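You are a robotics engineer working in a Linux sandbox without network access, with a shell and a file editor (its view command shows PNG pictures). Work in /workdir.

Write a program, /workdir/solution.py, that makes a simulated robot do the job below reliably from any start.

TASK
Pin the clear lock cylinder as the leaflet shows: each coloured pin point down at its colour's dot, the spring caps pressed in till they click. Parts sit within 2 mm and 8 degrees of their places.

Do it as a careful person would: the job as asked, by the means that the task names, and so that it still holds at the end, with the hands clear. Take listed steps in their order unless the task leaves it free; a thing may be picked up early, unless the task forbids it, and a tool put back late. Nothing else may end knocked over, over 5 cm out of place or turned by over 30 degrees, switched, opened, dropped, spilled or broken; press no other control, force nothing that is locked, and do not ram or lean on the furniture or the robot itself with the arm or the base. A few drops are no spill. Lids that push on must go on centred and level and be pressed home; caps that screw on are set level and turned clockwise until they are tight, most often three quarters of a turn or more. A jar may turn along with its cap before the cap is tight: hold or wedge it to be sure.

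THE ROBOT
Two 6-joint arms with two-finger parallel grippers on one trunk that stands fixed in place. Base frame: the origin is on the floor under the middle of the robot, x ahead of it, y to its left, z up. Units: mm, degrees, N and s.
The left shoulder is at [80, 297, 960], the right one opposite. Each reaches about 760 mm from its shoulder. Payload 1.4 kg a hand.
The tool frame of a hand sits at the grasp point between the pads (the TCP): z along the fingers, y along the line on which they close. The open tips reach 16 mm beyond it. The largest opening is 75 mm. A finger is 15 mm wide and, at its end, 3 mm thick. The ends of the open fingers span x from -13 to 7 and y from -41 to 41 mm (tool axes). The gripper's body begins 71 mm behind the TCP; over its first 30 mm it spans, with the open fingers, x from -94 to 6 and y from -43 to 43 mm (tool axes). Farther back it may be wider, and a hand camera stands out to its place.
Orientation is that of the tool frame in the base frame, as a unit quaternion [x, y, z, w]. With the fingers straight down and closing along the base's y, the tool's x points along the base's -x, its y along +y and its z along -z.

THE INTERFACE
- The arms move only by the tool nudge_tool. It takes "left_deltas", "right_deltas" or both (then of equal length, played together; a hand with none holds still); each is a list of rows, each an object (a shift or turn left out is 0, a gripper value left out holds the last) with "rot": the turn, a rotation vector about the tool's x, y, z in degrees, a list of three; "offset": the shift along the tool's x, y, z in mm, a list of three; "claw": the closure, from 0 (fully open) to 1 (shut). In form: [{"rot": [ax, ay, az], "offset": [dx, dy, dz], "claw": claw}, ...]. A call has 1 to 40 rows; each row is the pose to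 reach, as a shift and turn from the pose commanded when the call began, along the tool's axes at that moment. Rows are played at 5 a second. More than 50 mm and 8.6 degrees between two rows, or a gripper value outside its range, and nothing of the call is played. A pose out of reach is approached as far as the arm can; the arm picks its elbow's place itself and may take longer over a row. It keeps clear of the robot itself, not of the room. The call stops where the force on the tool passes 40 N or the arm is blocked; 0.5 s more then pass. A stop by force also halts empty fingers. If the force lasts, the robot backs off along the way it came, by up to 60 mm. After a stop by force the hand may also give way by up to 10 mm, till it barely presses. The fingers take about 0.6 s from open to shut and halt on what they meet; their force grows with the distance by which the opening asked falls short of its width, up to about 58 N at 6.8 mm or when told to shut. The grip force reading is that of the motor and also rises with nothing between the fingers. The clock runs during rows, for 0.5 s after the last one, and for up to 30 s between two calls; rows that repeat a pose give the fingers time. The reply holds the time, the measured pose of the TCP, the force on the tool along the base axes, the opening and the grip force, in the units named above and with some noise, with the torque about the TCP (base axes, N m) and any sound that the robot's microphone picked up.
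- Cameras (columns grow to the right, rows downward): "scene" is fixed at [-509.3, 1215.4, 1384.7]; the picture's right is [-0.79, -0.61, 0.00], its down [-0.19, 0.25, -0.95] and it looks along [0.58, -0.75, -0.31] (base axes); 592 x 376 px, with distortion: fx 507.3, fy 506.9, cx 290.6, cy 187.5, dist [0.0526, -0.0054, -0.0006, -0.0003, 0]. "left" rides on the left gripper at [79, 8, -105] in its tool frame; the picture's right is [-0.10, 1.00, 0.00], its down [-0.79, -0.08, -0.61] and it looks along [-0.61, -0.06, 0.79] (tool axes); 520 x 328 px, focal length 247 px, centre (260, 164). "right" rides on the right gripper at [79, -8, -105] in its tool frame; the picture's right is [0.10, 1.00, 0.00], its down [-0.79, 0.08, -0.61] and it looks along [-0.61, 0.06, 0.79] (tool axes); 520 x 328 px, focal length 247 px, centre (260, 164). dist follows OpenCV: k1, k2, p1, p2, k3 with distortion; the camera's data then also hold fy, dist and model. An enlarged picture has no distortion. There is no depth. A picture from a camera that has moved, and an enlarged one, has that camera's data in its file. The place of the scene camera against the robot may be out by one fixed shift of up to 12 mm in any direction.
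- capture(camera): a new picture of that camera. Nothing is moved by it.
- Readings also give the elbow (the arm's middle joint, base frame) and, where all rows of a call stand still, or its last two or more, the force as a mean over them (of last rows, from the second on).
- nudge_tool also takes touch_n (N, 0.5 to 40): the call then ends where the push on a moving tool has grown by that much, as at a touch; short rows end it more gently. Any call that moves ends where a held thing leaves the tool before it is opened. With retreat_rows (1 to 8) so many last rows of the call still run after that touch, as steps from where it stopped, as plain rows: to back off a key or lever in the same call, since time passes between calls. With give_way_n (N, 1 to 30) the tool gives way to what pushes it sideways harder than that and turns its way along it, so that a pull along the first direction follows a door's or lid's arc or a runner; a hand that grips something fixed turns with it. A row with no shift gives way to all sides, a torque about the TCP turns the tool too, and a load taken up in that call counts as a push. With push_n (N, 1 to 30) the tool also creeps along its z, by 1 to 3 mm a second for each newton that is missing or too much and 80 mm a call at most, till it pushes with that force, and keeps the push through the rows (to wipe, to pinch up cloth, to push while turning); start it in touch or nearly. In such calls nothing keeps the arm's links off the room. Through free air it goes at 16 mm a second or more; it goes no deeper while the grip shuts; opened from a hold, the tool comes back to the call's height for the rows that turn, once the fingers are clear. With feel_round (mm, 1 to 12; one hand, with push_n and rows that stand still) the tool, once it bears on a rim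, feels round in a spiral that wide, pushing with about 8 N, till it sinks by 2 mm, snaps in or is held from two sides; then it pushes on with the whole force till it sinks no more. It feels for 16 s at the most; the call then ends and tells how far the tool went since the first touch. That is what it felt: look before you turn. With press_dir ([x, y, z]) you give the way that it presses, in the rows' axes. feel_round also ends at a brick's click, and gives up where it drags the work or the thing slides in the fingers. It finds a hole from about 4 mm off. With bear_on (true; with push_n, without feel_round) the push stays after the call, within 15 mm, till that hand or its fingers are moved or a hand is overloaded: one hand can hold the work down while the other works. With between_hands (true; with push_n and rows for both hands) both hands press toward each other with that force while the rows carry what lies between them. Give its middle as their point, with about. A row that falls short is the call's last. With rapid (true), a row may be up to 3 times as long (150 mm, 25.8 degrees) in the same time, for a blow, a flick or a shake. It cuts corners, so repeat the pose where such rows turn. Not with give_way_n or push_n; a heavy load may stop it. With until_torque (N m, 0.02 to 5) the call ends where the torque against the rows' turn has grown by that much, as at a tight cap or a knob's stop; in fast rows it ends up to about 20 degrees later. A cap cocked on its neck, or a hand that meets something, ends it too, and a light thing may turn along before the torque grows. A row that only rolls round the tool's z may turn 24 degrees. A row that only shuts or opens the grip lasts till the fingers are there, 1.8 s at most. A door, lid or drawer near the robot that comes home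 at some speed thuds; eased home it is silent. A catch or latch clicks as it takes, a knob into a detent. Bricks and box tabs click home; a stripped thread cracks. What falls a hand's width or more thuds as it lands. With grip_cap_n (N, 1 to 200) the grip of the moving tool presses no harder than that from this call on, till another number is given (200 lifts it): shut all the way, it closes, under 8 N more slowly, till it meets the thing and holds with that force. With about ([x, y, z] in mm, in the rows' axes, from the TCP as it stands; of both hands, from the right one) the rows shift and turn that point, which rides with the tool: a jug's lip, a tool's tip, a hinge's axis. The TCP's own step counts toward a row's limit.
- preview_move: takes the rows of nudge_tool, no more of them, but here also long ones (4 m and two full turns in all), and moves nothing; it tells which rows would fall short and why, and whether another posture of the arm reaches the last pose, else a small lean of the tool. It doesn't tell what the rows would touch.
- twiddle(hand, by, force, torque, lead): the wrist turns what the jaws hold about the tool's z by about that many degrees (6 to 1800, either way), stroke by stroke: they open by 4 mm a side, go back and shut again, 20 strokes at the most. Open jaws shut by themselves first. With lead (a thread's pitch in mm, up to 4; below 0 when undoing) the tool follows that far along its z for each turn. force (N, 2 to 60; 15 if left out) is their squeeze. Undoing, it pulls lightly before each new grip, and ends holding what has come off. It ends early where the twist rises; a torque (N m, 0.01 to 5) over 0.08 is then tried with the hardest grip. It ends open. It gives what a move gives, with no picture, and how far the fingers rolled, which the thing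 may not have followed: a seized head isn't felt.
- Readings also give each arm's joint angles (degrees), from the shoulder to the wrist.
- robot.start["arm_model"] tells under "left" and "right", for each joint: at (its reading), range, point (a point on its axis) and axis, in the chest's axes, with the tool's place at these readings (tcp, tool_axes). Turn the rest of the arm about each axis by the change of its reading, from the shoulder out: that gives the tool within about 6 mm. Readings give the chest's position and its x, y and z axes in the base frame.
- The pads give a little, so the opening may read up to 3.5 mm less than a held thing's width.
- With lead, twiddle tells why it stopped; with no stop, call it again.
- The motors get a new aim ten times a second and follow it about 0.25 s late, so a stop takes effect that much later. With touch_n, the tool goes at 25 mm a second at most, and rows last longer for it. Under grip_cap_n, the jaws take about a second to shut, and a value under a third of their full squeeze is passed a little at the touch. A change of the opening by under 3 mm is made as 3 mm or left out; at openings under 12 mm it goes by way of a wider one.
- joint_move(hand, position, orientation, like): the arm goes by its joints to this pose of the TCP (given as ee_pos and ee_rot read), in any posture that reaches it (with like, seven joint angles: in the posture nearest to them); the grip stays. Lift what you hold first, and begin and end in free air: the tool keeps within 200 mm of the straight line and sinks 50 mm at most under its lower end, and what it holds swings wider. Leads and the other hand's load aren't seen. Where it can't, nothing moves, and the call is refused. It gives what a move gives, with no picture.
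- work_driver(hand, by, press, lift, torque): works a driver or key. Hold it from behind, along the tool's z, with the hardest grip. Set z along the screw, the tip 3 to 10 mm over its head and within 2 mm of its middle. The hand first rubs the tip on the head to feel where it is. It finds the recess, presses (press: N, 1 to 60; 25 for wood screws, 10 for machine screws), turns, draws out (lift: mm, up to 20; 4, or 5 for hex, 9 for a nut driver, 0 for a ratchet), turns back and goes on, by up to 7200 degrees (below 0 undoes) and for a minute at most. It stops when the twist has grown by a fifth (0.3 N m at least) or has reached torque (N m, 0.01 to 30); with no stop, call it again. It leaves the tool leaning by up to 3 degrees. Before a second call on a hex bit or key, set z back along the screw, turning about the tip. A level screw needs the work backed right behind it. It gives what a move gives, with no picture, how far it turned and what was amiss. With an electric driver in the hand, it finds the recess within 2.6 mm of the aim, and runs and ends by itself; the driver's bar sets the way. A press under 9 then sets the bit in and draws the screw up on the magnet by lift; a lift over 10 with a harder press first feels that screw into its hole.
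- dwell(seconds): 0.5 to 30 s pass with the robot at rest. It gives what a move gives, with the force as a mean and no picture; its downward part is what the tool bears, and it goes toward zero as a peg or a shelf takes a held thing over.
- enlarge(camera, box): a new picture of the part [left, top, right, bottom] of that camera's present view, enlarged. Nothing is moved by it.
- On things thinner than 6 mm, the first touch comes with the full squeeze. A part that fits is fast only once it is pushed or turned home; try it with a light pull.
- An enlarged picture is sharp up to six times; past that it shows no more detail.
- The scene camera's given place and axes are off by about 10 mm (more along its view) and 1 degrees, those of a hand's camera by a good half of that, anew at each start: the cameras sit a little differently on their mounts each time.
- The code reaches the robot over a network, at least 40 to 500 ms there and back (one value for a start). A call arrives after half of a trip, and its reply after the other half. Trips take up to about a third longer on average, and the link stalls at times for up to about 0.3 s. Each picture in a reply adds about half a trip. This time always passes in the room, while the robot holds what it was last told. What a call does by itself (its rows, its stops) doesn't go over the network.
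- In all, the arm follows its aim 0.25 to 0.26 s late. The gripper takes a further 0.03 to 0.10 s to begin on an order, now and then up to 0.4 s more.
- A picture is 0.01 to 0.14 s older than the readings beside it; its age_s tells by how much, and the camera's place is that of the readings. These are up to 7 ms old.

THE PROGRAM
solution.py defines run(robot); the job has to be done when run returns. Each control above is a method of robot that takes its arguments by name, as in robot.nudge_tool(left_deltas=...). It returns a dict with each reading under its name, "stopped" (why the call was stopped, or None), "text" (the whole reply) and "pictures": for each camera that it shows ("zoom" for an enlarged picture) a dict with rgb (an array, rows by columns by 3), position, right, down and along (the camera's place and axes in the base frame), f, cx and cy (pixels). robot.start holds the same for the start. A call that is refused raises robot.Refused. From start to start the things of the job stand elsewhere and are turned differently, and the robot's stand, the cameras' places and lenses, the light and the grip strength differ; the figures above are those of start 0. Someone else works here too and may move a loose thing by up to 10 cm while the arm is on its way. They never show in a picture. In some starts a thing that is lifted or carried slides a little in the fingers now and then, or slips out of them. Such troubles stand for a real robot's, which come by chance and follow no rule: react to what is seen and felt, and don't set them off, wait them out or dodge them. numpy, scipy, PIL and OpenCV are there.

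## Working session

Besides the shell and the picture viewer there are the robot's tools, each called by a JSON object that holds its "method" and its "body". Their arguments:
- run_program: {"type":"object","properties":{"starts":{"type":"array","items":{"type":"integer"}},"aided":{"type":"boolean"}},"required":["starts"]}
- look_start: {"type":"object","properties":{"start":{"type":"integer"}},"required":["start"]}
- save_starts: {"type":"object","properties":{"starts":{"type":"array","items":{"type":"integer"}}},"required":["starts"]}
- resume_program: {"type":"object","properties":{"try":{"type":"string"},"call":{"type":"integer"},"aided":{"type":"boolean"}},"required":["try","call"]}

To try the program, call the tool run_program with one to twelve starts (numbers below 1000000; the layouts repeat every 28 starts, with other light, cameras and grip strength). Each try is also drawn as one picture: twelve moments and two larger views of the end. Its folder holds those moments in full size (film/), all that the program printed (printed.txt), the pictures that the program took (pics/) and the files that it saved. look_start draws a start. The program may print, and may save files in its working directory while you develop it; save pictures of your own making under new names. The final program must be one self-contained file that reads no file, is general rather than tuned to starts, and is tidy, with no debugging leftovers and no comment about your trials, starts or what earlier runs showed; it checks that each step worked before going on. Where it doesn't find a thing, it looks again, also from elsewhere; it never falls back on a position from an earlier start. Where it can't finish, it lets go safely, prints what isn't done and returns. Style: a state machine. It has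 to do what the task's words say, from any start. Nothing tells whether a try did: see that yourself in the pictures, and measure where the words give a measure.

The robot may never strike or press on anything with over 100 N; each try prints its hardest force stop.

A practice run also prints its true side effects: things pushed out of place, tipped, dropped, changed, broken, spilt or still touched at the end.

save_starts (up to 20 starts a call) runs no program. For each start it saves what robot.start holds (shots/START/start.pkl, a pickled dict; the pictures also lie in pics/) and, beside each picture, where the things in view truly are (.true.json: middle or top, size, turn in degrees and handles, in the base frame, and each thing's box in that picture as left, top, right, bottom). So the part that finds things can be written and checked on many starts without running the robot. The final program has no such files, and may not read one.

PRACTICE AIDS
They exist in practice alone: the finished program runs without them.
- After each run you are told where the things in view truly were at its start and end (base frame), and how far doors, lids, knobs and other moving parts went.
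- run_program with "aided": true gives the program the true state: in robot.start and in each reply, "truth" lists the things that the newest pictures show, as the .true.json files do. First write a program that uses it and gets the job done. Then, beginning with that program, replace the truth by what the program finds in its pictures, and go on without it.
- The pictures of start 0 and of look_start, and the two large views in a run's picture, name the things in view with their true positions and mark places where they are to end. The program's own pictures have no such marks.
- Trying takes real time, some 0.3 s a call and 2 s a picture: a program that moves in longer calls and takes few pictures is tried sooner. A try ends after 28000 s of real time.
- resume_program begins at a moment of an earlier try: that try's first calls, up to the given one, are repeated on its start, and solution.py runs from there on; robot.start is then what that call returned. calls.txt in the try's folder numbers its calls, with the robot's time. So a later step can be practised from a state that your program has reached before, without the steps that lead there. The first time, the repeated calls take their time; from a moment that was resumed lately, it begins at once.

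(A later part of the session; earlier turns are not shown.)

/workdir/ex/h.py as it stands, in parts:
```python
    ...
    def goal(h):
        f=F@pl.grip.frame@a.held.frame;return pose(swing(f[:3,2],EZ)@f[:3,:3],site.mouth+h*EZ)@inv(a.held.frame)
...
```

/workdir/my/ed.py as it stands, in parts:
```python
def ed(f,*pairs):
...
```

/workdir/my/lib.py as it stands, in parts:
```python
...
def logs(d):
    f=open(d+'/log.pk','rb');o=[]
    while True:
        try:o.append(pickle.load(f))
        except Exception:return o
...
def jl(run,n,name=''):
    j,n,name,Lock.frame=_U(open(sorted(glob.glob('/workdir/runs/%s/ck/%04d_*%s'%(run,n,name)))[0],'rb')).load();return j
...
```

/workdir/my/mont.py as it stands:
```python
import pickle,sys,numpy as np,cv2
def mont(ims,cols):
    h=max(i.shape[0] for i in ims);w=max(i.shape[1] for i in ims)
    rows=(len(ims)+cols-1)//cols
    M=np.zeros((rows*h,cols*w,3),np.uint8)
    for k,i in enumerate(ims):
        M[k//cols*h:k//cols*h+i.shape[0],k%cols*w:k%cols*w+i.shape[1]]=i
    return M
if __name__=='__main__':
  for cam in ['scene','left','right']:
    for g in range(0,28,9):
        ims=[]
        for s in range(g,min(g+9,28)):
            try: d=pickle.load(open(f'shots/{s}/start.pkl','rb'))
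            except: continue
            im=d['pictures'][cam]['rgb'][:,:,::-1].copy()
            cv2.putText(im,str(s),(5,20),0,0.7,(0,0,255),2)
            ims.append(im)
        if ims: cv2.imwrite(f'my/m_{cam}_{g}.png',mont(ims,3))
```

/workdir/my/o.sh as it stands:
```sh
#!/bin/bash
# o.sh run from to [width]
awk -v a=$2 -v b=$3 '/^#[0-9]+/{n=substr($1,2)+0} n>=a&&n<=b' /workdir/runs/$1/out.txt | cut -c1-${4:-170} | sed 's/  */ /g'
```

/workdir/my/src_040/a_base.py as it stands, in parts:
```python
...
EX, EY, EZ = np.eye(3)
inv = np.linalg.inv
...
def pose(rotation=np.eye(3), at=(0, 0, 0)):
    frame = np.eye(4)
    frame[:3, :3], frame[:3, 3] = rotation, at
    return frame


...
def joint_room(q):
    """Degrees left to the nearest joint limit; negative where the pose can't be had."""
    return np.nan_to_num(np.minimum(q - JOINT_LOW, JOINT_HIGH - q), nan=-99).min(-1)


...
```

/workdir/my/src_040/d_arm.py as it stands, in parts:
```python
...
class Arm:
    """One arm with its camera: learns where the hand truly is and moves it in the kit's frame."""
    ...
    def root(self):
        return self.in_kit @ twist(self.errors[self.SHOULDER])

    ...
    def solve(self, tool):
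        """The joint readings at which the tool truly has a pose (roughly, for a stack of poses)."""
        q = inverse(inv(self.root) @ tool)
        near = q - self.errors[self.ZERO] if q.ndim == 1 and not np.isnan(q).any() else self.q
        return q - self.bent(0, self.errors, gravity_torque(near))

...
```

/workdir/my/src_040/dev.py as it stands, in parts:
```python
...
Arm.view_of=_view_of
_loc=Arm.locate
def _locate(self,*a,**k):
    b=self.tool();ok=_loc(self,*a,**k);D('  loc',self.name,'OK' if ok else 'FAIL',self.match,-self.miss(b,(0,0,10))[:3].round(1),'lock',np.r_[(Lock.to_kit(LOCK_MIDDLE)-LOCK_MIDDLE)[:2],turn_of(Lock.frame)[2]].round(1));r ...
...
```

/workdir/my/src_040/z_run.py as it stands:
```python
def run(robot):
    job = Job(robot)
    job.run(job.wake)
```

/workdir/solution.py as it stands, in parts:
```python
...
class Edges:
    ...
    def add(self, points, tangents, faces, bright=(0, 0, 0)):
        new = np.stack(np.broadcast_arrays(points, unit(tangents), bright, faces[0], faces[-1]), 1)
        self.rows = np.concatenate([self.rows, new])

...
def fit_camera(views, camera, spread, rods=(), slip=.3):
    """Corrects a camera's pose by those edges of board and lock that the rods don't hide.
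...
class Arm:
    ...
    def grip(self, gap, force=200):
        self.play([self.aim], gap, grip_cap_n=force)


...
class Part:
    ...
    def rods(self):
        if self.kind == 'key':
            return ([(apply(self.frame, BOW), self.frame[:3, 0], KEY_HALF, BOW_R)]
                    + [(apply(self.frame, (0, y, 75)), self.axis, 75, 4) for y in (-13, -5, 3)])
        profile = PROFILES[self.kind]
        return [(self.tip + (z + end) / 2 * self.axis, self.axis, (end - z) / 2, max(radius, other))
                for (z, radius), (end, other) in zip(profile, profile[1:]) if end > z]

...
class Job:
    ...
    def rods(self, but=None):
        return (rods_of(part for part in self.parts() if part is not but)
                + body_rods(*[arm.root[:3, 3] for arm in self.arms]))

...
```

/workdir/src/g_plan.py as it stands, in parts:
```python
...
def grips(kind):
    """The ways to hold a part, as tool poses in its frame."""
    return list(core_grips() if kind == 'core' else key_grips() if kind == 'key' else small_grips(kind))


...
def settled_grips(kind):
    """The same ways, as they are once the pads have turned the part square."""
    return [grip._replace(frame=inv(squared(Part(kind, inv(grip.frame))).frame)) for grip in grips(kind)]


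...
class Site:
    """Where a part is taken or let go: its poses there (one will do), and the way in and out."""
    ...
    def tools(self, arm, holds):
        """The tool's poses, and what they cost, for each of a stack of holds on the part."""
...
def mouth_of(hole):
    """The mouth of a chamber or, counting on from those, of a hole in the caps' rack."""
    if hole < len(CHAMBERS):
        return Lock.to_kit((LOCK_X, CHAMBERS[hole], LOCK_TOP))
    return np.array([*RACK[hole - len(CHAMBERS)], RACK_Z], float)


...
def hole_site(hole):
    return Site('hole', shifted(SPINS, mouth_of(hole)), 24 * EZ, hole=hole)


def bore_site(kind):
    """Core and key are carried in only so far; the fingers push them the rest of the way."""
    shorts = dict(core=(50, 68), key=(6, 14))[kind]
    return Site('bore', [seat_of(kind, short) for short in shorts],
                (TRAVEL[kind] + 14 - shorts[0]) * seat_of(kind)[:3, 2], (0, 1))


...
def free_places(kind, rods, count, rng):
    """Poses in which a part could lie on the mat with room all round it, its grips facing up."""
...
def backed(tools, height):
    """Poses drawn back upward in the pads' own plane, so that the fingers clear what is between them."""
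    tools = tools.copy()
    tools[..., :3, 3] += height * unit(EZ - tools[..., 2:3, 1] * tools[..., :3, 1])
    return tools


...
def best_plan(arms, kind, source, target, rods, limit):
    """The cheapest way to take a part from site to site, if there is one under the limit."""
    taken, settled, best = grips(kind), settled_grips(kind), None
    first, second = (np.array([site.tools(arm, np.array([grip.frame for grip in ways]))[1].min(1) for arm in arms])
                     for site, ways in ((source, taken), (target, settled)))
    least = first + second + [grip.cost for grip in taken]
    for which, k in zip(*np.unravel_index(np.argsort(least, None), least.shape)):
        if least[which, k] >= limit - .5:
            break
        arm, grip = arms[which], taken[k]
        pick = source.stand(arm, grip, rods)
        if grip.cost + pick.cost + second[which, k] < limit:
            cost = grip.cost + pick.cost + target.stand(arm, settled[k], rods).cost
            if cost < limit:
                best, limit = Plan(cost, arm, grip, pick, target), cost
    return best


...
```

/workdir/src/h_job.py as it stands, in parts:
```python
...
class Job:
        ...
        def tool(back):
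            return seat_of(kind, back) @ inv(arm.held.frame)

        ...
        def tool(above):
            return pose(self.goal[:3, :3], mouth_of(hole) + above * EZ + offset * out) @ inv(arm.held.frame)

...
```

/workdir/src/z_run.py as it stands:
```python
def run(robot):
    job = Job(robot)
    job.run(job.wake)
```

View /workdir/runs/041_start141/film.png

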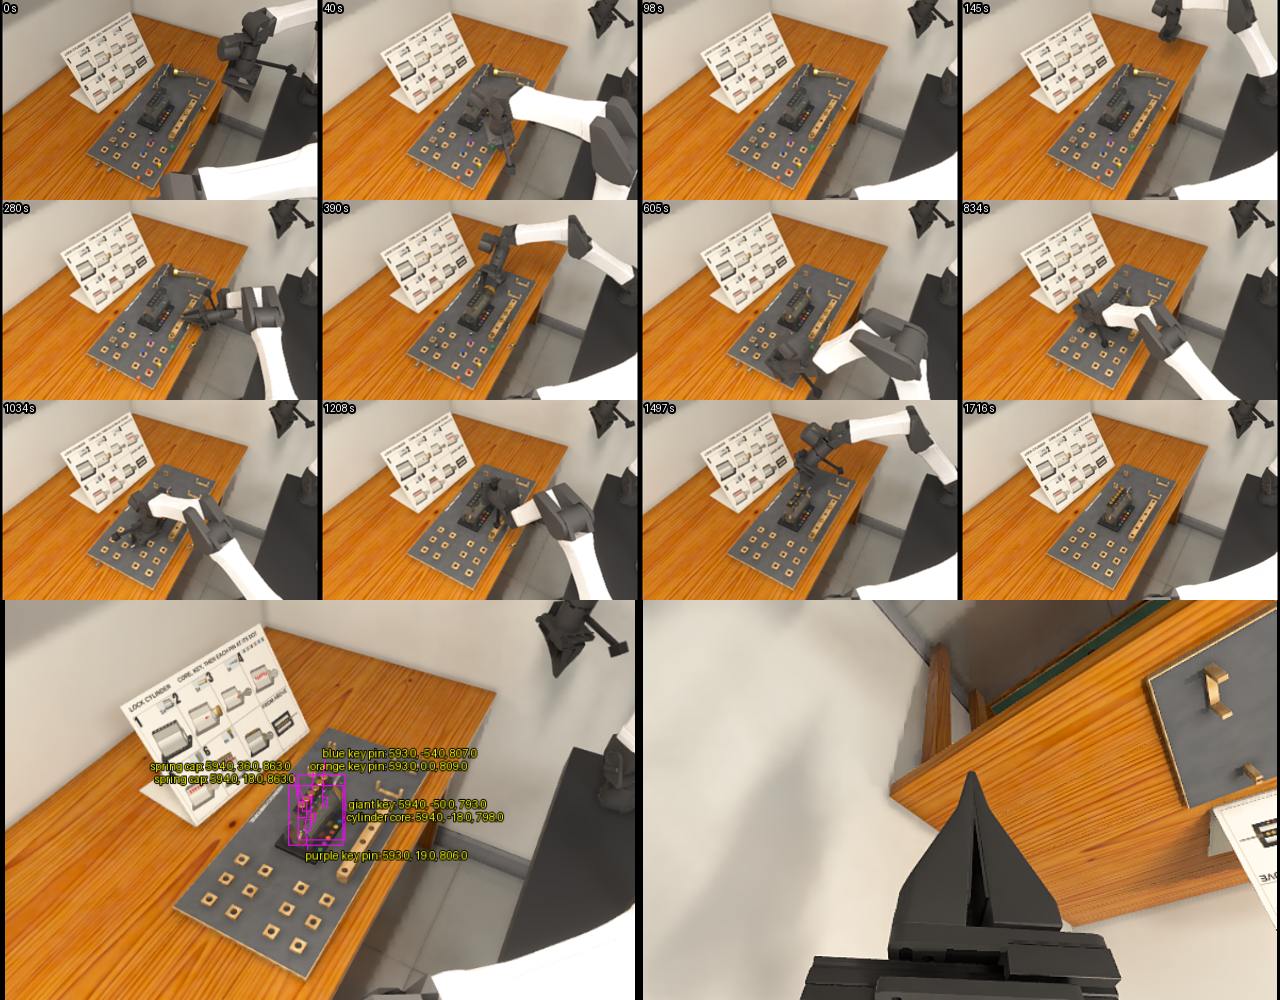

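```bash
cd /workdir && my/o.sh 041_start163 296 345 170; echo ------; my/o.sh 041_start141 478 508 170
```

```text
#297 loc left OK 0.8 [-0.3 -1.1 -0.2] lock [-0.1 0.2 -0. ]
#298 fit 0.75 (0.67 37) green(5.9,0.5,12.1 h-179 t151) d [ 2. 0.5 -2.9] [ 0.3 -5.4 0. ]
#298 == drop_in t=487
#299 glide tip [ -8.6 85.1 125.1] [ 0.8 -0.2] F [2.8, -1.7, -0.3] gap 10.7
#302 trim tip [ -4.5 85.1 129.1] [-0.3 0.1] F [-0.5, 0.9, -0.3] gap 10.7
#303 glide tip [ -5.1 86.5 131.8] [-0.5 0.3] F [2.3, -0.2, 0.2] gap 10.7
#304 lean tip [ -3.3 85.6 120.1] [0.1 0.1] F [0.8, -0.9, 2.9] gap 10.7
#305 glide tip [ -4.3 85.4 121.2] [-0.4 0.2] F [-3.0, 0.9, -0.3] gap 10.7
#306 grip pad [ -1.8 84.2 138.5] F [-1.1, 1.1, -0.4] gap 21.6
Setback: the left hand cannot reach
#306 == recover t=501
#307 == inspect t=502
#315 loc left OK 0.9 [ 0. 0.7 -0. ] lock [-0.2 0.2 -0.1]
#315 inlock True 0.69 green(-5.2,85.5,70.3 h119 t0)
#315 inlock True 0.81 purple(-5.2,67.0,65.6 h-121 t0)
#315 inlock False 0.43 orange(-5.1,49.0,70.3 h-103 t0)
#315 inlock True 0.8 red(-5.2,31.2,73.3 h173 t0)
#315 inlock True 0.95 yellow(-5.2,13.3,72.0 h-57 t0)
#315 inlock True 0.91 blue(-5.1,-4.5,67.0 h49 t0)
#315 == survey t=508
#315 LOOSE {} cap(-121.9,-50.1,30.5 h128 t0) cap(-121.9,76.0,30.4 h143 t0) cap(-122.0,-8.0,30.6 h-64 t0) driver(21.0,356.1,10.2 h-67 t0) cap(-107.7,141.2,18.2 h128 t84) c
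#315 == rescue t=508
#315 == choose t=508
#315 PLAN orange(-94.0,382.1,14.1 h-80 t0) left hole 2 cost 1.56 0.6 0.01 w 12 22 z [ 0.64 0. -0.77] [ 9. 36. 118. -12. 2. -2.]
#315 == approach t=508
#318 loc left OK 0.88 [ 0.5 -0.7 0.1] lock [-0.2 0.2 -0.1]
#318 fit 0.77 (0.77 1) orange(-93.8,381.7,14.1 h-73 t0) d [ 0.2 -0.3 0.1] [ 0. -0. 0.]
#318 discord [0.08]
#318 == grasp t=514
#319 glide pad [-93.5 382.3 15.9] miss [ 2.4 -0.1 2.6 0.2 -0.3 0.1] F [1.0, -0.1, 1.1] gap 21.6
#321 trim pad [-91.9 382.7 17.8] miss [ 0.7 -0.6 0.7 0.4 -1. -0. ] F [0.4, 0.1, 0.1] gap 21.6
#322 grip pad [-91.9 382.5 18. ] F [-0.4, -0.7, 0.0] gap 10.5
#323 glide tip [-94.3 383.2 28.8] [-0.7 -0.3] F [1.8, 0.7, -1.3] gap 10.5
#323 == carry t=522
#326 loc left OK 0.82 [-0.4 -0.2 -0.3] lock [-0.1 0.2 -0.1]
#327 fit 0.74 (0.61 37) orange(5.6,0.2,10.6 h179 t146) d [ 1.7 0.2 -3. ] [-0. -5.9 0. ]
#327 == drop_in t=526
Setback: the left hand cannot reach
#327 == recover t=526
#327 == carry t=526
#329 loc left OK 0.89 [ 0.6 -0.2 1.1] lock [-0.1 0.2 -0.1]
#330 fit 0.84 (0.75 37) orange(5.3,0.2,11.1 h-179 t146) d [ 1.3 0.2 -1.8] [0.2 0.4 0. ]
#330 == lay_down t=531
#331 glide tip [-15.6 171.9 11.3] [ 0.7 -0.2] F [-0.3, -0.1, 3.4] gap 10.5
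#332 trim tip [-11.8 170.9 13.8] [ 0.1 -0.1] F [-2.7, -0.1, 0.9] gap 10.5
#333 glide tip [-11.6 170.8 14.1] [-0.1 0. ] F [2.4, -0.4, 0.3] gap 10.5
#334 grip pad [-10.2 169.2 28.8] F [1.4, -1.0, -0.9] gap 21.4
#335 glide pad [-10.4 169.7 67.4] miss [ 1.9 -0.6 3.5 -0.2 -0.5 0.1] F [-0.1, -0.8, -1.5] gap 21.4
#335 == choose t=541
#335 PLAN orange(-13.4,170.7,25.0 h0 t0) left hole 2 cost 2.13 0.8 0.02 w 12 22 z [ 0.71 0. -0.71] [-13. 47. 96. -5. -4. 3.]
#335 == approach t=541
#338 loc left OK 0.87 [-0. -0.4 -0. ] lock [-0.1 0.2 -0. ]
#338 fit 0.83 (0.83 1) orange(-12.0,171.2,25.3 h-48 t0) d [1.4 0.5 0.3] [0. 0.1 0. ]
#338 discord [0.02]
#338 == grasp t=544
#339 glide pad [-12. 171.8 52.5] miss [ 2.7 -1.6 4.4 -0.1 -0.6 -0. ] F [-2.4, 0.6, -0.2] gap 21.4
#340 trim pad [-10.6 170.7 55. ] miss [ 1.2 -0.5 1.9 0.1 -0.6 0.1] F [-1.9, -0.5, -0.6] gap 21.4
#341 glide pad [-12. 171.1 28.8] miss [ 2.7 -0.9 4.1 -0.1 -0.9 -0.1] F [0.1, 0.8, 1.0] gap 21.4
#343 trim pad [ -9.7 169.9 32. ] miss [ 0.4 0.3 0.9 0.1 -1. 0.2] F [-1.7, 0.1, -0.5] gap 21.4
#344 grip pad [ -9.4 170. 32.3] F [-1.0, 0.2, 0.6] gap 10.3
#345 glide tip [-14.2 170.1 37.8] [-0.1 0.2] F [-0.1, -0.2, -1.3] gap 10.3
#345 == carry t=554
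------
#478 loc left OK 0.87 [ 0.1 -0.4 1.2] lock [-0.2 -0.2 -0.1]
#479 fit 0.85 (0.85 1) driver(7.1,-0.2,14.9 h179 t94) d [ 0.2 -0.2 0.4] [-0.1 0.3 0. ]
#479 == drop_in t=924
#480 glide tip [ -7. 15.3 130.3] [ 0.7 -0.4] F [1.0, 0.1, 1.7] gap 10.3
#483 trim tip [ -6.6 14.2 132. ] [ 0.3 -0.4] F [-1.1, 0.8, 0.5] gap 10.3
#484 glide tip [ -5.9 13.2 128. ] [0. 0.1] F [-0.9, 1.3, 1.9] gap 10.3
#485 lean tip [ -5.7 13.9 127.8] [-0. 0.] F [2.5, -1.0, 1.1] gap 10.3
#486 lean tip [ -5.9 13.5 127.4] [ 0. -0.] F [2.3, -1.1, 1.8] gap 10.3
#487 glide tip [ -6.4 13.7 127.8] [ 0.3 -0.1] F [7.5, -5.4, -4.8] gap 10.3
#488 glide tip [ -7.2 14.2 127.7] [ 0.9 -0.6] F [8.8, -5.7, -5.0] gap 10.3
#490 loc left OK 0.81 [ 0.1 0.5 -0.8] lock [-0.1 -0.3 0. ]
#491 fit 0.52 (0.00 37) driver(8.5,-0.1,10.4 h-179 t65) d [ 1.3 0.1 -4.4] [ 0.2 29.4 0. ]
#491 == carry t=946
Setback: the driver cannot be put in place as it is held
#491 == recover t=946
#491 == carry t=946
#493 loc left OK 0.8 [-0. -0.3 0. ] lock [-0.6 0. -0.1]
#494 fit 0.95 (0.34 37) driver(7.2,-0.1,14.7 h179 t98) d [-1.3 -0.1 4.4] [ -0.3 -33.5 -0. ]
#496 loc left OK 0.93 [ 0.2 -0.7 0.5] lock [-0.7 0.2 -0.1]
#497 fit 0.83 (0.83 1) driver(7.3,-0.1,14.6 h179 t98) d [ 0.2 0. -0.4] [-0. 0.2 -0. ]
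#497 == lay_down t=958
#498 glide tip [-25. 247.8 18.2] [-26.3 -50.9] F [-2.2, 0.1, 1.9] gap 10.3
#499 trim tip [-24.2 247.4 18.4] [-26.6 -50.8] F [1.2, -1.3, -0.2] gap 10.3
#500 glide tip [-21. 248. 17.5] [-26. -51.] F [-1.2, 0.6, 1.5] gap 10.3
#501 grip pad [-25.9 231.3 22.1] F [-0.3, 0.4, 1.2] gap 18.4
#502 glide pad [-47.5 240.7 53.3] miss [0.1 1.2 0.4 0. 0.2 0.4] F [2.2, -1.4, -0.3] gap 18.4
#502 == choose t=970
#502 PLAN driver(-26.2,237.5,17.0 h-117 t90) left hole 5 cost 14.81 7.2 3.89 w 12 22 z [ 1. 0. -0.09] [ -4. 71. 43. 61. -9. -66.]
#502 == approach t=970
#506 loc left OK 0.98 [-0. 0.2 0.3] lock [-0.7 0.2 -0.1]
#506 fit 0.19 (0.00 35) driver(-14.7,235.5,17.0 h-114 t89) d [11.5 -2. 0. ] [-1.6 2.8 60. ]
Setback: the driver is not where it was seen
#506 == recover t=984
#507 == survey t=988
#508 grip pad [-30.6 247.2 88.8] F [2.4, -0.3, -1.1] gap 0.0
```

```bash
cd /workdir && my/o.sh 041_start159 640 682 170 | grep -v ' loc '; echo -----; my/o.sh 041_start155 555 580 150 | grep -v inlock; echo ----; my/o.sh 041_start164 415 455 170 | grep -v ' loc '
```

```text
#641 glide pad [ -5. 68. 150.1] miss [ 1.2 -0.1 1.5 -0. -0.3 0. ] F [4.0, 1.7, 0.1] gap 0.0
#642 trim pad [ -4.8 67.9 151. ] miss [ 1. -0.1 -0.5 -0. -0.2 0.2] F [-2.6, -1.7, -0.7] gap 0.0
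#643 glide pad [ -3.8 68.7 149.7] miss [-0.1 -0.9 -3.2 -0.1 0.2 0. ] F [3.4, 2.6, -0.1] gap 0.0
#644 lean pad [ -4.8 68.7 148.4] F [2.1, 1.7, 7.7] gap 0.0
#645 lean pad [ -4.9 68.8 147.6] F [-3.2, -2.0, 10.7] gap 0.0
#646 heard: snap
#646 lean pad [ -4.4 69.5 147.2] F [0.8, 1.9, 16.5] gap 0.0
#647 lean pad [ -5.2 68.2 146.5] F [-4.5, -1.4, 2.0] gap 0.0
#648 glide pad [ -4.8 68. 162.3] miss [ 0.9 -0.2 5.2 0.4 -0.4 0. ] F [-3.6, -1.8, -0.3] gap 0.0
#648 == choose t=1092
#648 PLAN cap(-121.8,118.0,30.7 h-172 t0) right hole 0 cost 4.34 3.4 0.93 w 16 26 z [ 0.64 0. -0.77] [ 34. 43. 94. 6. 19. -29.]
#648 == approach t=1092
#651 fit 0.95 (0.95 1) cap(-121.9,117.9,30.5 h-146 t0) d [-0.1 -0. -0.2] [0. 0. 0.]
#651 discord [0.05]
#651 == grasp t=1097
#652 glide pad [-122. 120. 45.5] miss [ 0.5 -0.7 0.4 0.2 -0.4 -0.1] F [0.2, -0.5, 0.3] gap 25.9
#652 trim pad [-122. 120. 45.5] miss [ 0.5 -0.7 0.4 0.2 -0.4 -0.1] F [0.2, -0.5, 0.3] gap 25.9
#653 grip pad [-121. 121. 45.2] F [0.6, -1.6, 4.5] gap 14.1
#654 STOP stopped in row 7 (right hand): the held thing left the tool; the commanded pose is now the measured one []
Setback: the cap slipped out of the fingers
#655 == recover t=1103
#656 == survey t=1105
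#658 grip pad [-353.9 600.1 248.7] F [0.9, 1.0, 0.2] gap 0.0
#674 SELECT {'cap': 1} 0.37 cap58
#674 LOOSE {} cap(-122.0,-92.0,30.5 h0 t0) cap(-122.2,118.2,30.7 h-166 t0)
#674 == rescue t=1147
#674 == choose t=1147
#674 PLAN cap(-122.0,-92.0,30.5 h0 t0) right hole 2 cost 4.18 3.6 0.47 w 16 26 z [ 0.57 0. -0.82] [ 16. 26. 122. -6. -1. -4.]
#674 == approach t=1147
#677 fit 0.96 (0.96 1) cap(-122.1,-91.6,30.5 h137 t0) d [-0.1 0.4 0. ] [-0. -0. 0.]
#677 discord [0.06]
#677 == grasp t=1157
#678 glide pad [-120.2 -92.6 45.7] miss [ 0.5 1.8 0.4 0.1 -0.3 0.1] F [1.1, 0.2, 1.3] gap 25.9
#679 trim pad [-120. -90.9 45.9] miss [ 0.3 0.1 0.2 -0.3 -0.1 -0.2] F [-0.7, 0.5, 0.8] gap 25.9
#680 grip pad [-119.5 -90.7 46.1] F [-1.5, -0.2, 0.8] gap 14.4
#681 glide tip [-123.9 -92.4 41.5] [0.3 0.1] F [1.5, -0.7, -1.9] gap 14.4
#681 == carry t=1165
-----
#555 grip pad [ -3.7 49.5 171.8] F [-0.5, -0.1, -0.4] gap 0.0
#558 loc left OK 0.86 [ 0.3 -0.3 1.2] lock [-0.2 0.1 0. ]
#559 glide pad [ -5.1 51.4 149.6] miss [ 0.7 -2.6 2.1 -0.3 -0.2 -0.3] F [-4.9, 3.3, 0.3] gap 0.0
#560 trim pad [ -4.4 49.5 151. ] miss [-0. -0.6 -0.2 0.2 -0.1 0. ] F [-2.4, 1.4, 0.1] gap 0.0
#561 glide pad [ -1.4 48.1 149.5] miss [-3. 0.8 -2.8 0.4 0.8 -0. ] F [0.1, 0.3, 1.8] gap 0.0
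#562 lean pad [ -4.6 45.7 149.1] F [-0.9, 1.7, 8.5] gap 0.0
#563 lean pad [ -5.7 63.3 132.2] F [3.3, -1.3, 6.4] gap 0.0
#564 lean pad [ -5.4 64.9 131.2] F [2.6, -2.3, 0.3] gap 0.0
#565 glide pad [ -2.8 52.7 168.6] miss [-1.6 -3.9 -0.8 -0.1 0.1 -0.5] F [-2.2, 2.5, -1.1] gap 0.0
Setback: a cap did not click
#565 == recover t=878
#566 == inspect t=879
#570 loc left OK 0.87 [ 0.4 0. -0.6] lock [-0.1 0.1 0.1]
#570 == press t=881
#573 loc left OK 0.87 [ 0.3 -0.3 0.7] lock [-0.2 0.2 -0. ]
#574 glide pad [ -4.7 48.3 149.7] miss [-0. 0.3 2.1 -0. 0. -0.1] F [0.6, -0.2, 0.4] gap 0.0
#574 trim pad [ -4.7 48.3 149.7] miss [-0. 0.3 1.1 -0. 0. -0.1] F [0.6, -0.2, 0.4] gap 0.0
#575 glide pad [ -4.3 48.1 149.4] miss [-0.4 0.5 -2.7 -0. 0.2 0.3] F [0.6, -1.2, 2.0] gap 0.0
#576 lean pad [ -3.4 48. 149.5] F [2.8, -1.5, 8.4] gap 0.0
#577 lean pad [ -3.7 47.7 148.8] F [1.3, -0.9, 12.7] gap 0.0
#578 heard: snap
#578 lean pad [ -3.5 47.3 147. ] F [1.4, -1.7, 16.9] gap 0.0
#579 lean pad [ -5.3 48.1 147.5] F [3.7, -1.5, 0.9] gap 0.0
#580 glide pad [ -6.6 48.7 162.5] miss [ 1.9 -0.1 5.3 -0.2 -0.5 0. ] F [-1.4, -0.1, 0.2] gap 0.0
#580 == choose t=898
#580 PLAN cap(-121.9,76.1,30.9 h-171 t0) right hole 1 cost 4.13 3.4 0.71 w 16 26 z [ 0.64 0. -0.77] [ 34. 38. 105. -2. -2. -1.]
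#580 == approach t=898
----
#416 trim pad [ 0.1 182.4 27.5] miss [ 0.1 0.2 0.5 -0.2 -0.2 0.2] F [-0.9, -0.1, -0.1] gap 22.0
#417 grip pad [ 0.1 182.3 27.3] F [-1.0, -0.5, 0.4] gap 10.3
#418 glide tip [ -2.8 184.3 38.7] [ 0. -0.1] F [-0.5, 0.5, -1.5] gap 10.3
#418 == carry t=730
#422 fit 0.97 (0.97 1) driver(4.3,-0.1,16.3 h179 t145) d [-0.4 -0.1 -0.1] [-0.4 0. 0. ]
#422 == drop_in t=733
#423 glide tip [ -7.5 33.3 134.6] [ 0.3 -0.3] F [2.7, -1.9, 0.2] gap 10.3
#425 trim tip [ -6.5 31. 132. ] [0.1 0.2] F [1.5, -0.6, -1.3] gap 10.3
#426 glide tip [ -6.8 31.7 123.8] [-0. -0.3] F [-0.3, 0.3, 0.4] gap 10.3
#427 glide tip [ -6.7 31.6 119. ] [ 0.1 -0.3] F [-1.5, 1.7, 0.5] gap 10.3
#428 grip pad [ -5.4 31. 135. ] F [-1.8, 2.4, 1.0] gap 22.4
#429 glide pad [ -5.4 32.5 157.5] miss [-0.3 -1.7 2.4 -0.2 0. -0.2] F [-3.0, 1.9, -1.7] gap 22.4
#429 == choose t=745
#429 PLAN driver(49.0,150.0,21.1 h-28 t0) left hole 4 cost 5.22 1.8 0.13 w 12 22 z [ 0.77 0. -0.64] [-18. 51. 93. -13. -10. 5.]
#429 == approach t=745
#432 fit 0.01 (0.01 23) driver(48.8,149.8,21.1 h-29 t0) d [-0.2 -0.3 -0. ] [ 0. -0. 0.]
Setback: the driver is not where it was seen
#432 == recover t=750
#433 == survey t=752
#434 grip pad [ 47.1 148.1 90.8] F [-1.0, 0.4, -1.2] gap 0.0
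#450 SELECT {'driver': 1} 0.37 dri39
#450 LOOSE {} cap(-121.9,118.0,30.6 h-153 t0) cap(-122.0,34.1,30.7 h-11 t0) cap(-186.8,-48.0,7.5 h-68 t83) cap(-92.9,-89.6,18.1 h-94 t84) cap(-185.4,21.7,7.1 h-118 t84) d
#450 == rescue t=778
#450 == choose t=778
#450 PLAN driver(-34.1,137.0,17.1 h-171 t89) right hole 5 cost 21.17 7.6 8.72 w 12 18 z [-0.71 0. -0.71] [ 45. 60. 72. 11. -24. 29.]
#450 == approach t=778
#454 fit 0.88 (0.88 1) driver(-34.1,136.9,17.2 h-171 t90) d [ 0. -0.1 0.1] [ 0.5 -0. 0. ]
#454 discord [0.01]
#454 == grasp t=801
#455 glide pad [-40.6 136.2 19.5] miss [-0.4 -0.4 -0.9 -0.1 -0.2 0.1] F [-0.1, -0.1, 2.1] gap 17.9
#455 trim pad [-40.6 136.2 19.5] miss [-0.4 -0.4 -0.9 -0.1 -0.2 0.1] F [-0.1, -0.1, 2.1] gap 17.9
```

```bash
cd /workdir && export OMP_NUM_THREADS=1 OPENBLAS_NUM_THREADS=1 && cat > my/t.py <<'EOF'
exec(open('/workdir/my/lib.py').read())
j=jl('041_start163',327,'drop_in');a=j.arm
print(a.q,joint_room(a.q),a.errors[:6],a.root[:3,3])
hole=j.site.hole
for above in (24,14,4,-10):
    t=pose(j.goal[:3,:3],mouth_of(hole)+above*EZ)@inv(a.held.frame);print(above,a.solve(t))
j=jl('041_start163',323,'carry');a=j.arm
for above in (24,14,4,-10):
    t=pose(jl('041_start163',327,'drop_in').goal[:3,:3],mouth_of(hole)+above*EZ)@inv(a.held.frame);print(above,a.solve(t))
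j=jl('041_start163',306,'recover');a=j.arm
print(a.q,a.solve(backed(a.tool(),25)))
print('141')
L=logs('/workdir/runs/041_start141')
for n in range(476,494):
    name,k,r=L[n]
    if name=='nudge_tool': print(n,r['left_joint angles'],r['left_ee_pos'],r['left_ft_force'],r['left_ft_torque'],r['stopped'],np.round(k['left_deltas'][-1]['offset'],1),np.round(k['left_deltas'][-1]['rot'],1))
print(L[488][2]['text'][:600])
EOF
python3 my/t.py; my/o.sh 041_start141 466 478 170
```

```text
[-21.86  55.21  44.13  48.01 -16.21  20.43] 23.127504524384612 [ 0.01  0.45 -0.81 -2.34 -1.77  2.63] [-551.07  299.94  219.81]
24 [-22.67    nan    nan    nan -13.41  21.23]
14 [-22.68    nan    nan    nan -13.4   21.22]
4 [-22.69    nan    nan    nan -13.4   21.22]
-10 [-22.69    nan    nan    nan -13.4   21.21]
24 [-21.74  56.33  39.99  50.53 -16.21  20.38]
14 [-21.75  55.82  43.22  47.8  -16.21  20.37]
4 [-21.75  55.56  45.99  45.29 -16.2   20.37]
-10 [-21.76  55.5   49.29  42.05 -16.2   20.36]
[-22.04  63.57  30.28  59.1    1.81  -4.15] [-22.01    nan    nan    nan   1.8   -4.13]
141
476 [32.4, 46.1, 0.0, 102.0, -50.0, 92.2, -0.4] [588.8, -27.8, 889.2] [-0.1, 0.2, 1.1] [0.01, 0.09, 0.0] None [347.3 -30.  -53.5] [ 62.1 -37.7  98.3]
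480 [32.6, 47.7, 0.0, 102.4, -52.7, 92.3, -0.4] [587.6, -28.9, 880.9] [1.0, 0.1, 1.7] [-0.01, 0.08, -0.04] None [10.2 -3.  -0.1] [ 0.2 -0.4 -0. ]
481 [32.6, 47.7, 0.0, 102.4, -52.9, 91.7, -0.4] [587.6, -30.4, 881.8] [-1.4, 0.5, 0.9] [0.02, 0.07, 0.01] None [-9.7 -1.5  2.9] [ 1.2 -0.7 -0.1]
482 [32.6, 47.7, 0.0, 102.3, -52.8, 91.7, -0.4] [587.6, -30.4, 882.0] [-0.1, 1.7, 1.1] [0.02, 0.02, 0.04] None [-0.2  0.4  0.1] [-0.1 -0.  -0. ]
483 [32.5, 47.7, 0.0, 102.3, -52.8, 91.7, -0.6] [588.0, -30.1, 882.4] [-1.1, 0.8, 0.5] [-0.03, -0.01, 0.02] None [-0.7  0.3  0.3] [-0.  -0.1  0.3]
484 [32.7, 48.7, 0.0, 102.1, -54.3, 92.3, -0.2] [588.6, -31.0, 878.3] [-0.9, 1.3, 1.9] [0.01, -0.02, 0.03] None [12.1 -0.3  0.2] [-1.   0.1 -0.9]
485 [32.7, 48.7, 0.0, 102.2, -54.1, 92.5, -0.3] [588.6, -30.2, 877.0] [2.5, -1.0, 1.1] [-0.02, -0.02, 0.02] None [25.3  1.8 -8.2] [0.3 5.2 0.5]
486 [32.7, 48.7, 0.0, 102.1, -54.0, 92.5, -0.3] [588.4, -30.6, 876.8] [2.3, -1.1, 1.8] [-0.07, -0.06, 0.03] None [-5.  -0.2  1.2] [ 0.  -0.8 -0. ]
487 [32.6, 48.4, 0.0, 102.2, -53.6, 92.4, -0.2] [588.8, -29.5, 878.8] [7.5, -5.4, -4.8] [-0.1, -0.14, 0.05] None [-38.8   0.2  -0.6] [-0.  -4.6 -0.2]
488 [32.7, 47.9, 0.0, 102.2, -52.5, 92.4, -0.3] [587.8, -29.9, 879.5] [8.8, -5.7, -5.0] [-0.13, -0.13, 0.03] None [-8.4 -0.5 -0.9] [ 0.4 -0.3  0.4]
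492 [40.8, 50.9, 0.0, 77.5, 16.4, 96.8, -45.1] [520.4, -30.1, 811.1] [0.8, -1.3, 1.3] [0.04, 0.1, 0.04] None [100.4 -36.5 -47.5] [21.7 44.8 50.3]
time: 945.7
left_ee_pos: [587.8, -29.9, 879.5]
left_ee_rot: [0.2, 0.725, -0.168, 0.637]
left_ft_force: [8.8, -5.7, -5.0]
left_ft_torque: [-0.13, -0.13, 0.03]
left_finger_gap: 10.3
left_grasp_force: 54.0
left_joint angles: [32.7, 47.9, 0.0, 102.2, -52.5, 92.4, -0.3]
left_elbow: [242.0, 183.1, 1137.0]
right_ee_pos: [248.3, -487.6, 1000.2]
right_ee_rot: [0.386, 0.918, -0.032, 0.084]
right_ft_force: [-0.5, 0.6, 0.0]
right_ft_torque: [-0.01, 0.03, 0.01]
right_finger_gap: 0.0
right_grasp_force: 41.8
right_joint angles: [-45.1, -1.1, 0.0, 100.3, 70.6, 89.8, 0.5]
right_elbow: [70.0, -310.1, 1223.8]
le
#468 loc left OK 1.0 [ 0.1 -0.1 0. ] lock [-0.2 -0.2 -0.1]
#468 fit 0.77 (0.77 1) driver(21.2,350.4,6.1 h84 t89) d [-0. -0. 0.1] [0.1 0.1 0. ]
#468 discord [0.03]
#468 == grasp t=904
#469 glide pad [ 12.7 359.5 29.5] miss [ 0.8 -0.1 1.8 0.2 -0.3 -0.2] F [-2.9, -0.7, 0.8] gap 22.3
#469 trim pad [ 12.7 359.5 29.5] miss [ 0.8 -0.1 1.8 0.2 -0.3 -0.2] F [-2.9, -0.7, 0.8] gap 22.3
#470 glide pad [ 18.6 360.5 8. ] miss [ 3. -2. 0.7 0.1 -0.8 -0.3] F [-4.8, -0.8, 2.5] gap 22.3
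#472 trim pad [ 21.4 358.6 8.3] miss [ 0.3 -0.1 0.4 -0.5 -0.1 -0. ] F [0.3, -0.1, 0.7] gap 22.3
#473 glide pad [ 21.7 357.5 8.1] miss [-0. 1. -1.1 0.1 0.1 0.2] F [-2.2, -0.5, 2.5] gap 22.3
#474 grip pad [ 21.4 357.6 7.4] F [-1.8, -0.8, 2.3] gap 10.3
#475 glide tip [ 19.6 341.1 32.9] [ 5.4 57. ] F [-1.1, 0.5, -1.3] gap 10.3
#475 == carry t=917
#478 loc left OK 0.87 [ 0.1 -0.4 1.2] lock [-0.2 -0.2 -0.1]
```

```bash
cd /workdir && export OMP_NUM_THREADS=1 OPENBLAS_NUM_THREADS=1 && cp -r src my/src_041 && cat > /tmp/e.py <<'EOF'
exec(open('/workdir/my/ed.py').read())
ed('g_plan.py',"""    taken, settled, best = grips(kind), settled_grips(kind), None
    first, second = (np.array([site.tools(arm, np.array([grip.frame for grip in ways]))[1].min(1) for arm in arms])
                     for site, ways in ((source, taken), (target, settled)))
""","""    def postures(site, ways):
        holds = np.array([grip.frame for grip in ways])
        return np.array([site.tools(arm, holds)[1].min(1, initial=np.inf) for arm in arms])

    taken, settled, best = grips(kind), settled_grips(kind), None
    first, second = postures(source, taken), postures(target, settled)
""")
EOF
python3 /tmp/e.py
cat > my/final.py <<'EOF'
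import glob
files=sorted(glob.glob('/workdir/src/[a-h]_*.py'))+['/workdir/src/z_run.py']
open('/workdir/solution.py','w').write('\n\n\n'.join(open(f).read().strip('\n') for f in files)+'\n')
EOF
python3 my/final.py && python3 -m py_compile solution.py && wc solution.py && awk '{ if (length($0)>118) print FILENAME": "FNR": "length($0)}' solution.py; grep -n "print(\|open(\|pickle\|truth\|TODO" solution.py; python3 -m pyflakes solution.py 2>&1 | head; python3 -m pycodestyle --max-line-length=120 solution.py 2>&1 | head
cat > my/t.py <<'EOF'
import ast,re,collections
s=open('/workdir/solution.py').read();t=ast.parse(s)
words=collections.Counter(re.findall(r'[A-Za-z_]\w*',s))
names=set()
for n in ast.walk(t):
    if isinstance(n,(ast.FunctionDef,ast.ClassDef)): names.add(n.name)
    if isinstance(n,ast.Name) and isinstance(n.ctx,ast.Store): names.add(n.id)
    if isinstance(n,ast.Attribute) and isinstance(n.ctx,ast.Store): names.add(n.attr)
loads=collections.Counter()
for n in ast.walk(t):
    if isinstance(n,ast.Name) and isinstance(n.ctx,ast.Load): loads[n.id]+=1
    if isinstance(n,ast.Attribute) and isinstance(n.ctx,ast.Load): loads[n.attr]+=1
print('unused',[n for n in names if not loads[n]])
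for f in ast.walk(t):
    if isinstance(f,ast.FunctionDef):
        used={n.id for n in ast.walk(f) if isinstance(n,ast.Name) and isinstance(n.ctx,ast.Load)}
        st={n.id for n in ast.walk(f) if isinstance(n,ast.Name) and isinstance(n.ctx,ast.Store)}|{a.arg for a in f.args.args}
        u=st-used-{'_','self','cls'}
        if u: print(f.name,u)
exec(open('/workdir/my/lib.py').read())
j=jl('041_start163',335,'choose');p=j.loose[0]
for kind in ('core','driver'):
    e=Site('mat',np.zeros((0,4,4)),30*EZ)
    print(best_plan(j.arms,kind,e,hole_site(0) if kind!='core' else bore_site('core'),j.rods(),25))
    print(free_places(kind,[(np.zeros(3),EZ,100,900)],10,j.rng).shape)
EOF
python3 my/t.py; grep -n "\.match" solution.py
```

```text
  2551  15201 120887 solution.py
2536:        print('Not done: ' + '; '.join(left) if left else 'The cylinder is pinned.')
2543:                print('Setback:', trouble)
python3.13: No module named pyflakes
python3.13: No module named pycodestyle
unused ['_', '__init__']
None
(0, 4, 4)
None
(0, 4, 4)
863:            x, information, self.match, lock = fit_camera(views, camera, spread * widen, rods, .3 * widen)
864:            if self.match > enough:
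885:        x, information, self.match = fit_edges(
888:        if self.match > .5:
```

```bash
cd /workdir && export OMP_NUM_THREADS=1 OPENBLAS_NUM_THREADS=1 && sed -i 's/self\.match/share/g' src/d_arm.py && cat > /tmp/e.py <<'EOF'
exec(open('/workdir/my/ed.py').read())
ed('dev.py',"_loc=Arm.locate\n","_fc=fit_camera;_M=[0]\ndef fit_camera(*a,**k):\n    r=_fc(*a,**k);_M[0]=r[2];return r\n_loc=Arm.locate\n","self.match,","_M[0],")
EOF
python3 /tmp/e.py; python3 my/mock.py 2 19 | cut -c1-200; python3 my/final.py && python3 -m py_compile solution.py && cp solution.py my/final_042.py && grep -n '#' solution.py | cut -c1-150; tail -22 solution.py; python3 -c "print([(k,k%28) for k in (1000,1003,1006,1009,1012,1015,1018,1021,1024,1027)])"
```

```text
2 12s [300] 6 core(-127,-275 h178 t89):r3w49
19 19s [324] 6 cap(-167,-109 h41 t58):r3w16 | core(-105,-204 h-90 t90):r7w49 | yellow(-171,219 h179 t89):r21w12 | driver(122,150 h-56 t0):l28w16>
17:# ---------------------------------------------------------------- the kit
46:# ---------------------------------------------------------------- geometry
137:# ---------------------------------------------------------------- arm kinematics
203:# ---------------------------------------------------------------- pictures and edge fitting
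561:# ---------------------------------------------------------------- the hand and the room round it
669:# ---------------------------------------------------------------- one arm
671:STIFFNESS = np.radians([80, 80, 80, 12, 12, 12])       # N m for each degree of a joint
672:FRICTION = np.array([.26, .28, .4, .5, .5, .42])       # degrees by which a joint trails its aim
688:    # What the arm's readings leave out: joint zeros, camera mount, shoulder place, sag,
689:    # play, and a remainder that fades as the joints move on.
712:        self.held = None                            # the part in the fingers, in the tool's frame
713:        self.lost = None                            # the last one, where it left them unasked
714:        self.shunned = []                           # poses of the tool in which a step has failed
718:    # ---- readings
760:    # ---- where the hand truly is
817:    # ---- looking
895:    # ---- moving
1077:# ---------------------------------------------------------------- the loose parts
1078:# A part's frame lies at the end that goes in first; z runs to its other end. For core and key,
1079:# y is the side that must be up.
1090:TRAVEL = dict(core=128, key=140)            # from the first touch to the seat
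1094:KEYWAY = (3.6, -18.3, 8.3)                  # half width, floor and roof
1271:# ---------------------------------------------------------------- finding the parts
1276:SIGHTS = dict(core=((120, 100), (10, 80)), key=((170, 90), (40, 90)))     # close-ups: where, how wide
1622:        # Once off its shoulder, the key is pinched across its round bow.
1627:    # One picture tells little of a small part's distance from the camera.
1676:# ---------------------------------------------------------------- choosing grips and viewpoints
1681:EASY, HOPELESS = 14, 70                     # costs of plans
1717:        # A leaning hand reaches farthest, but its upper finger needs a deep hold.
1994:# ---------------------------------------------------------------- the job
1998:MOST_SETBACKS = 12                                  # in a row, with no part fitted in between
2009:        self.loose = []                             # parts whose places are known, not yet fitted
2010:        self.seated = {}                            # core and key, once they are in
2011:        self.stacks = [[] for _ in CHAMBERS]        # what each chamber holds
2012:        self.clicked = set()                        # chambers whose caps are home
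2013:        self.dots = None                            # each chamber's colour
2014:        self.last_seen = None                       # where a part went missing
2015:        self.ghosts = []                            # parts that were not where they seemed to be
2016:        self.pending = None                         # the state that a setback must not skip
2020:    # ---- getting about
2071:    # ---- finding the kit and the hands' true places
2118:    # ---- finding the parts
2165:    # ---- taking a part
2293:    # ---- letting it go where it belongs
2488:    # ---- when something goes wrong, and the end
    def report(self):
        left = [f'the {kind} is not in' for kind in ('core', 'key') if kind not in self.seated]
        for k, stack in enumerate(self.stacks):
            if k not in self.clicked:
                lacks = ('its key pin', 'its driver pin', 'its spring cap', 'the click of its cap')[len(stack)]
                left.append(f'chamber {k + 1} lacks {lacks}')
        print('Not done: ' + '; '.join(left) if left else 'The cylinder is pinned.')

    def run(self, state):
        while state:
            try:
                state = state()
            except (Trouble, self.robot.Refused) as trouble:
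                print('Setback:', trouble)
                self.setbacks += 1
                state = self.recover if self.setbacks < MOST_SETBACKS + 8 else None
        self.report()


def run(robot):
    job = Job(robot)
    job.run(job.wake)
[(1000, 20), (1003, 23), (1006, 26), (1009, 1), (1012, 4), (1015, 7), (1018, 10), (1021, 13), (1024, 16), (1027, 19)]
```

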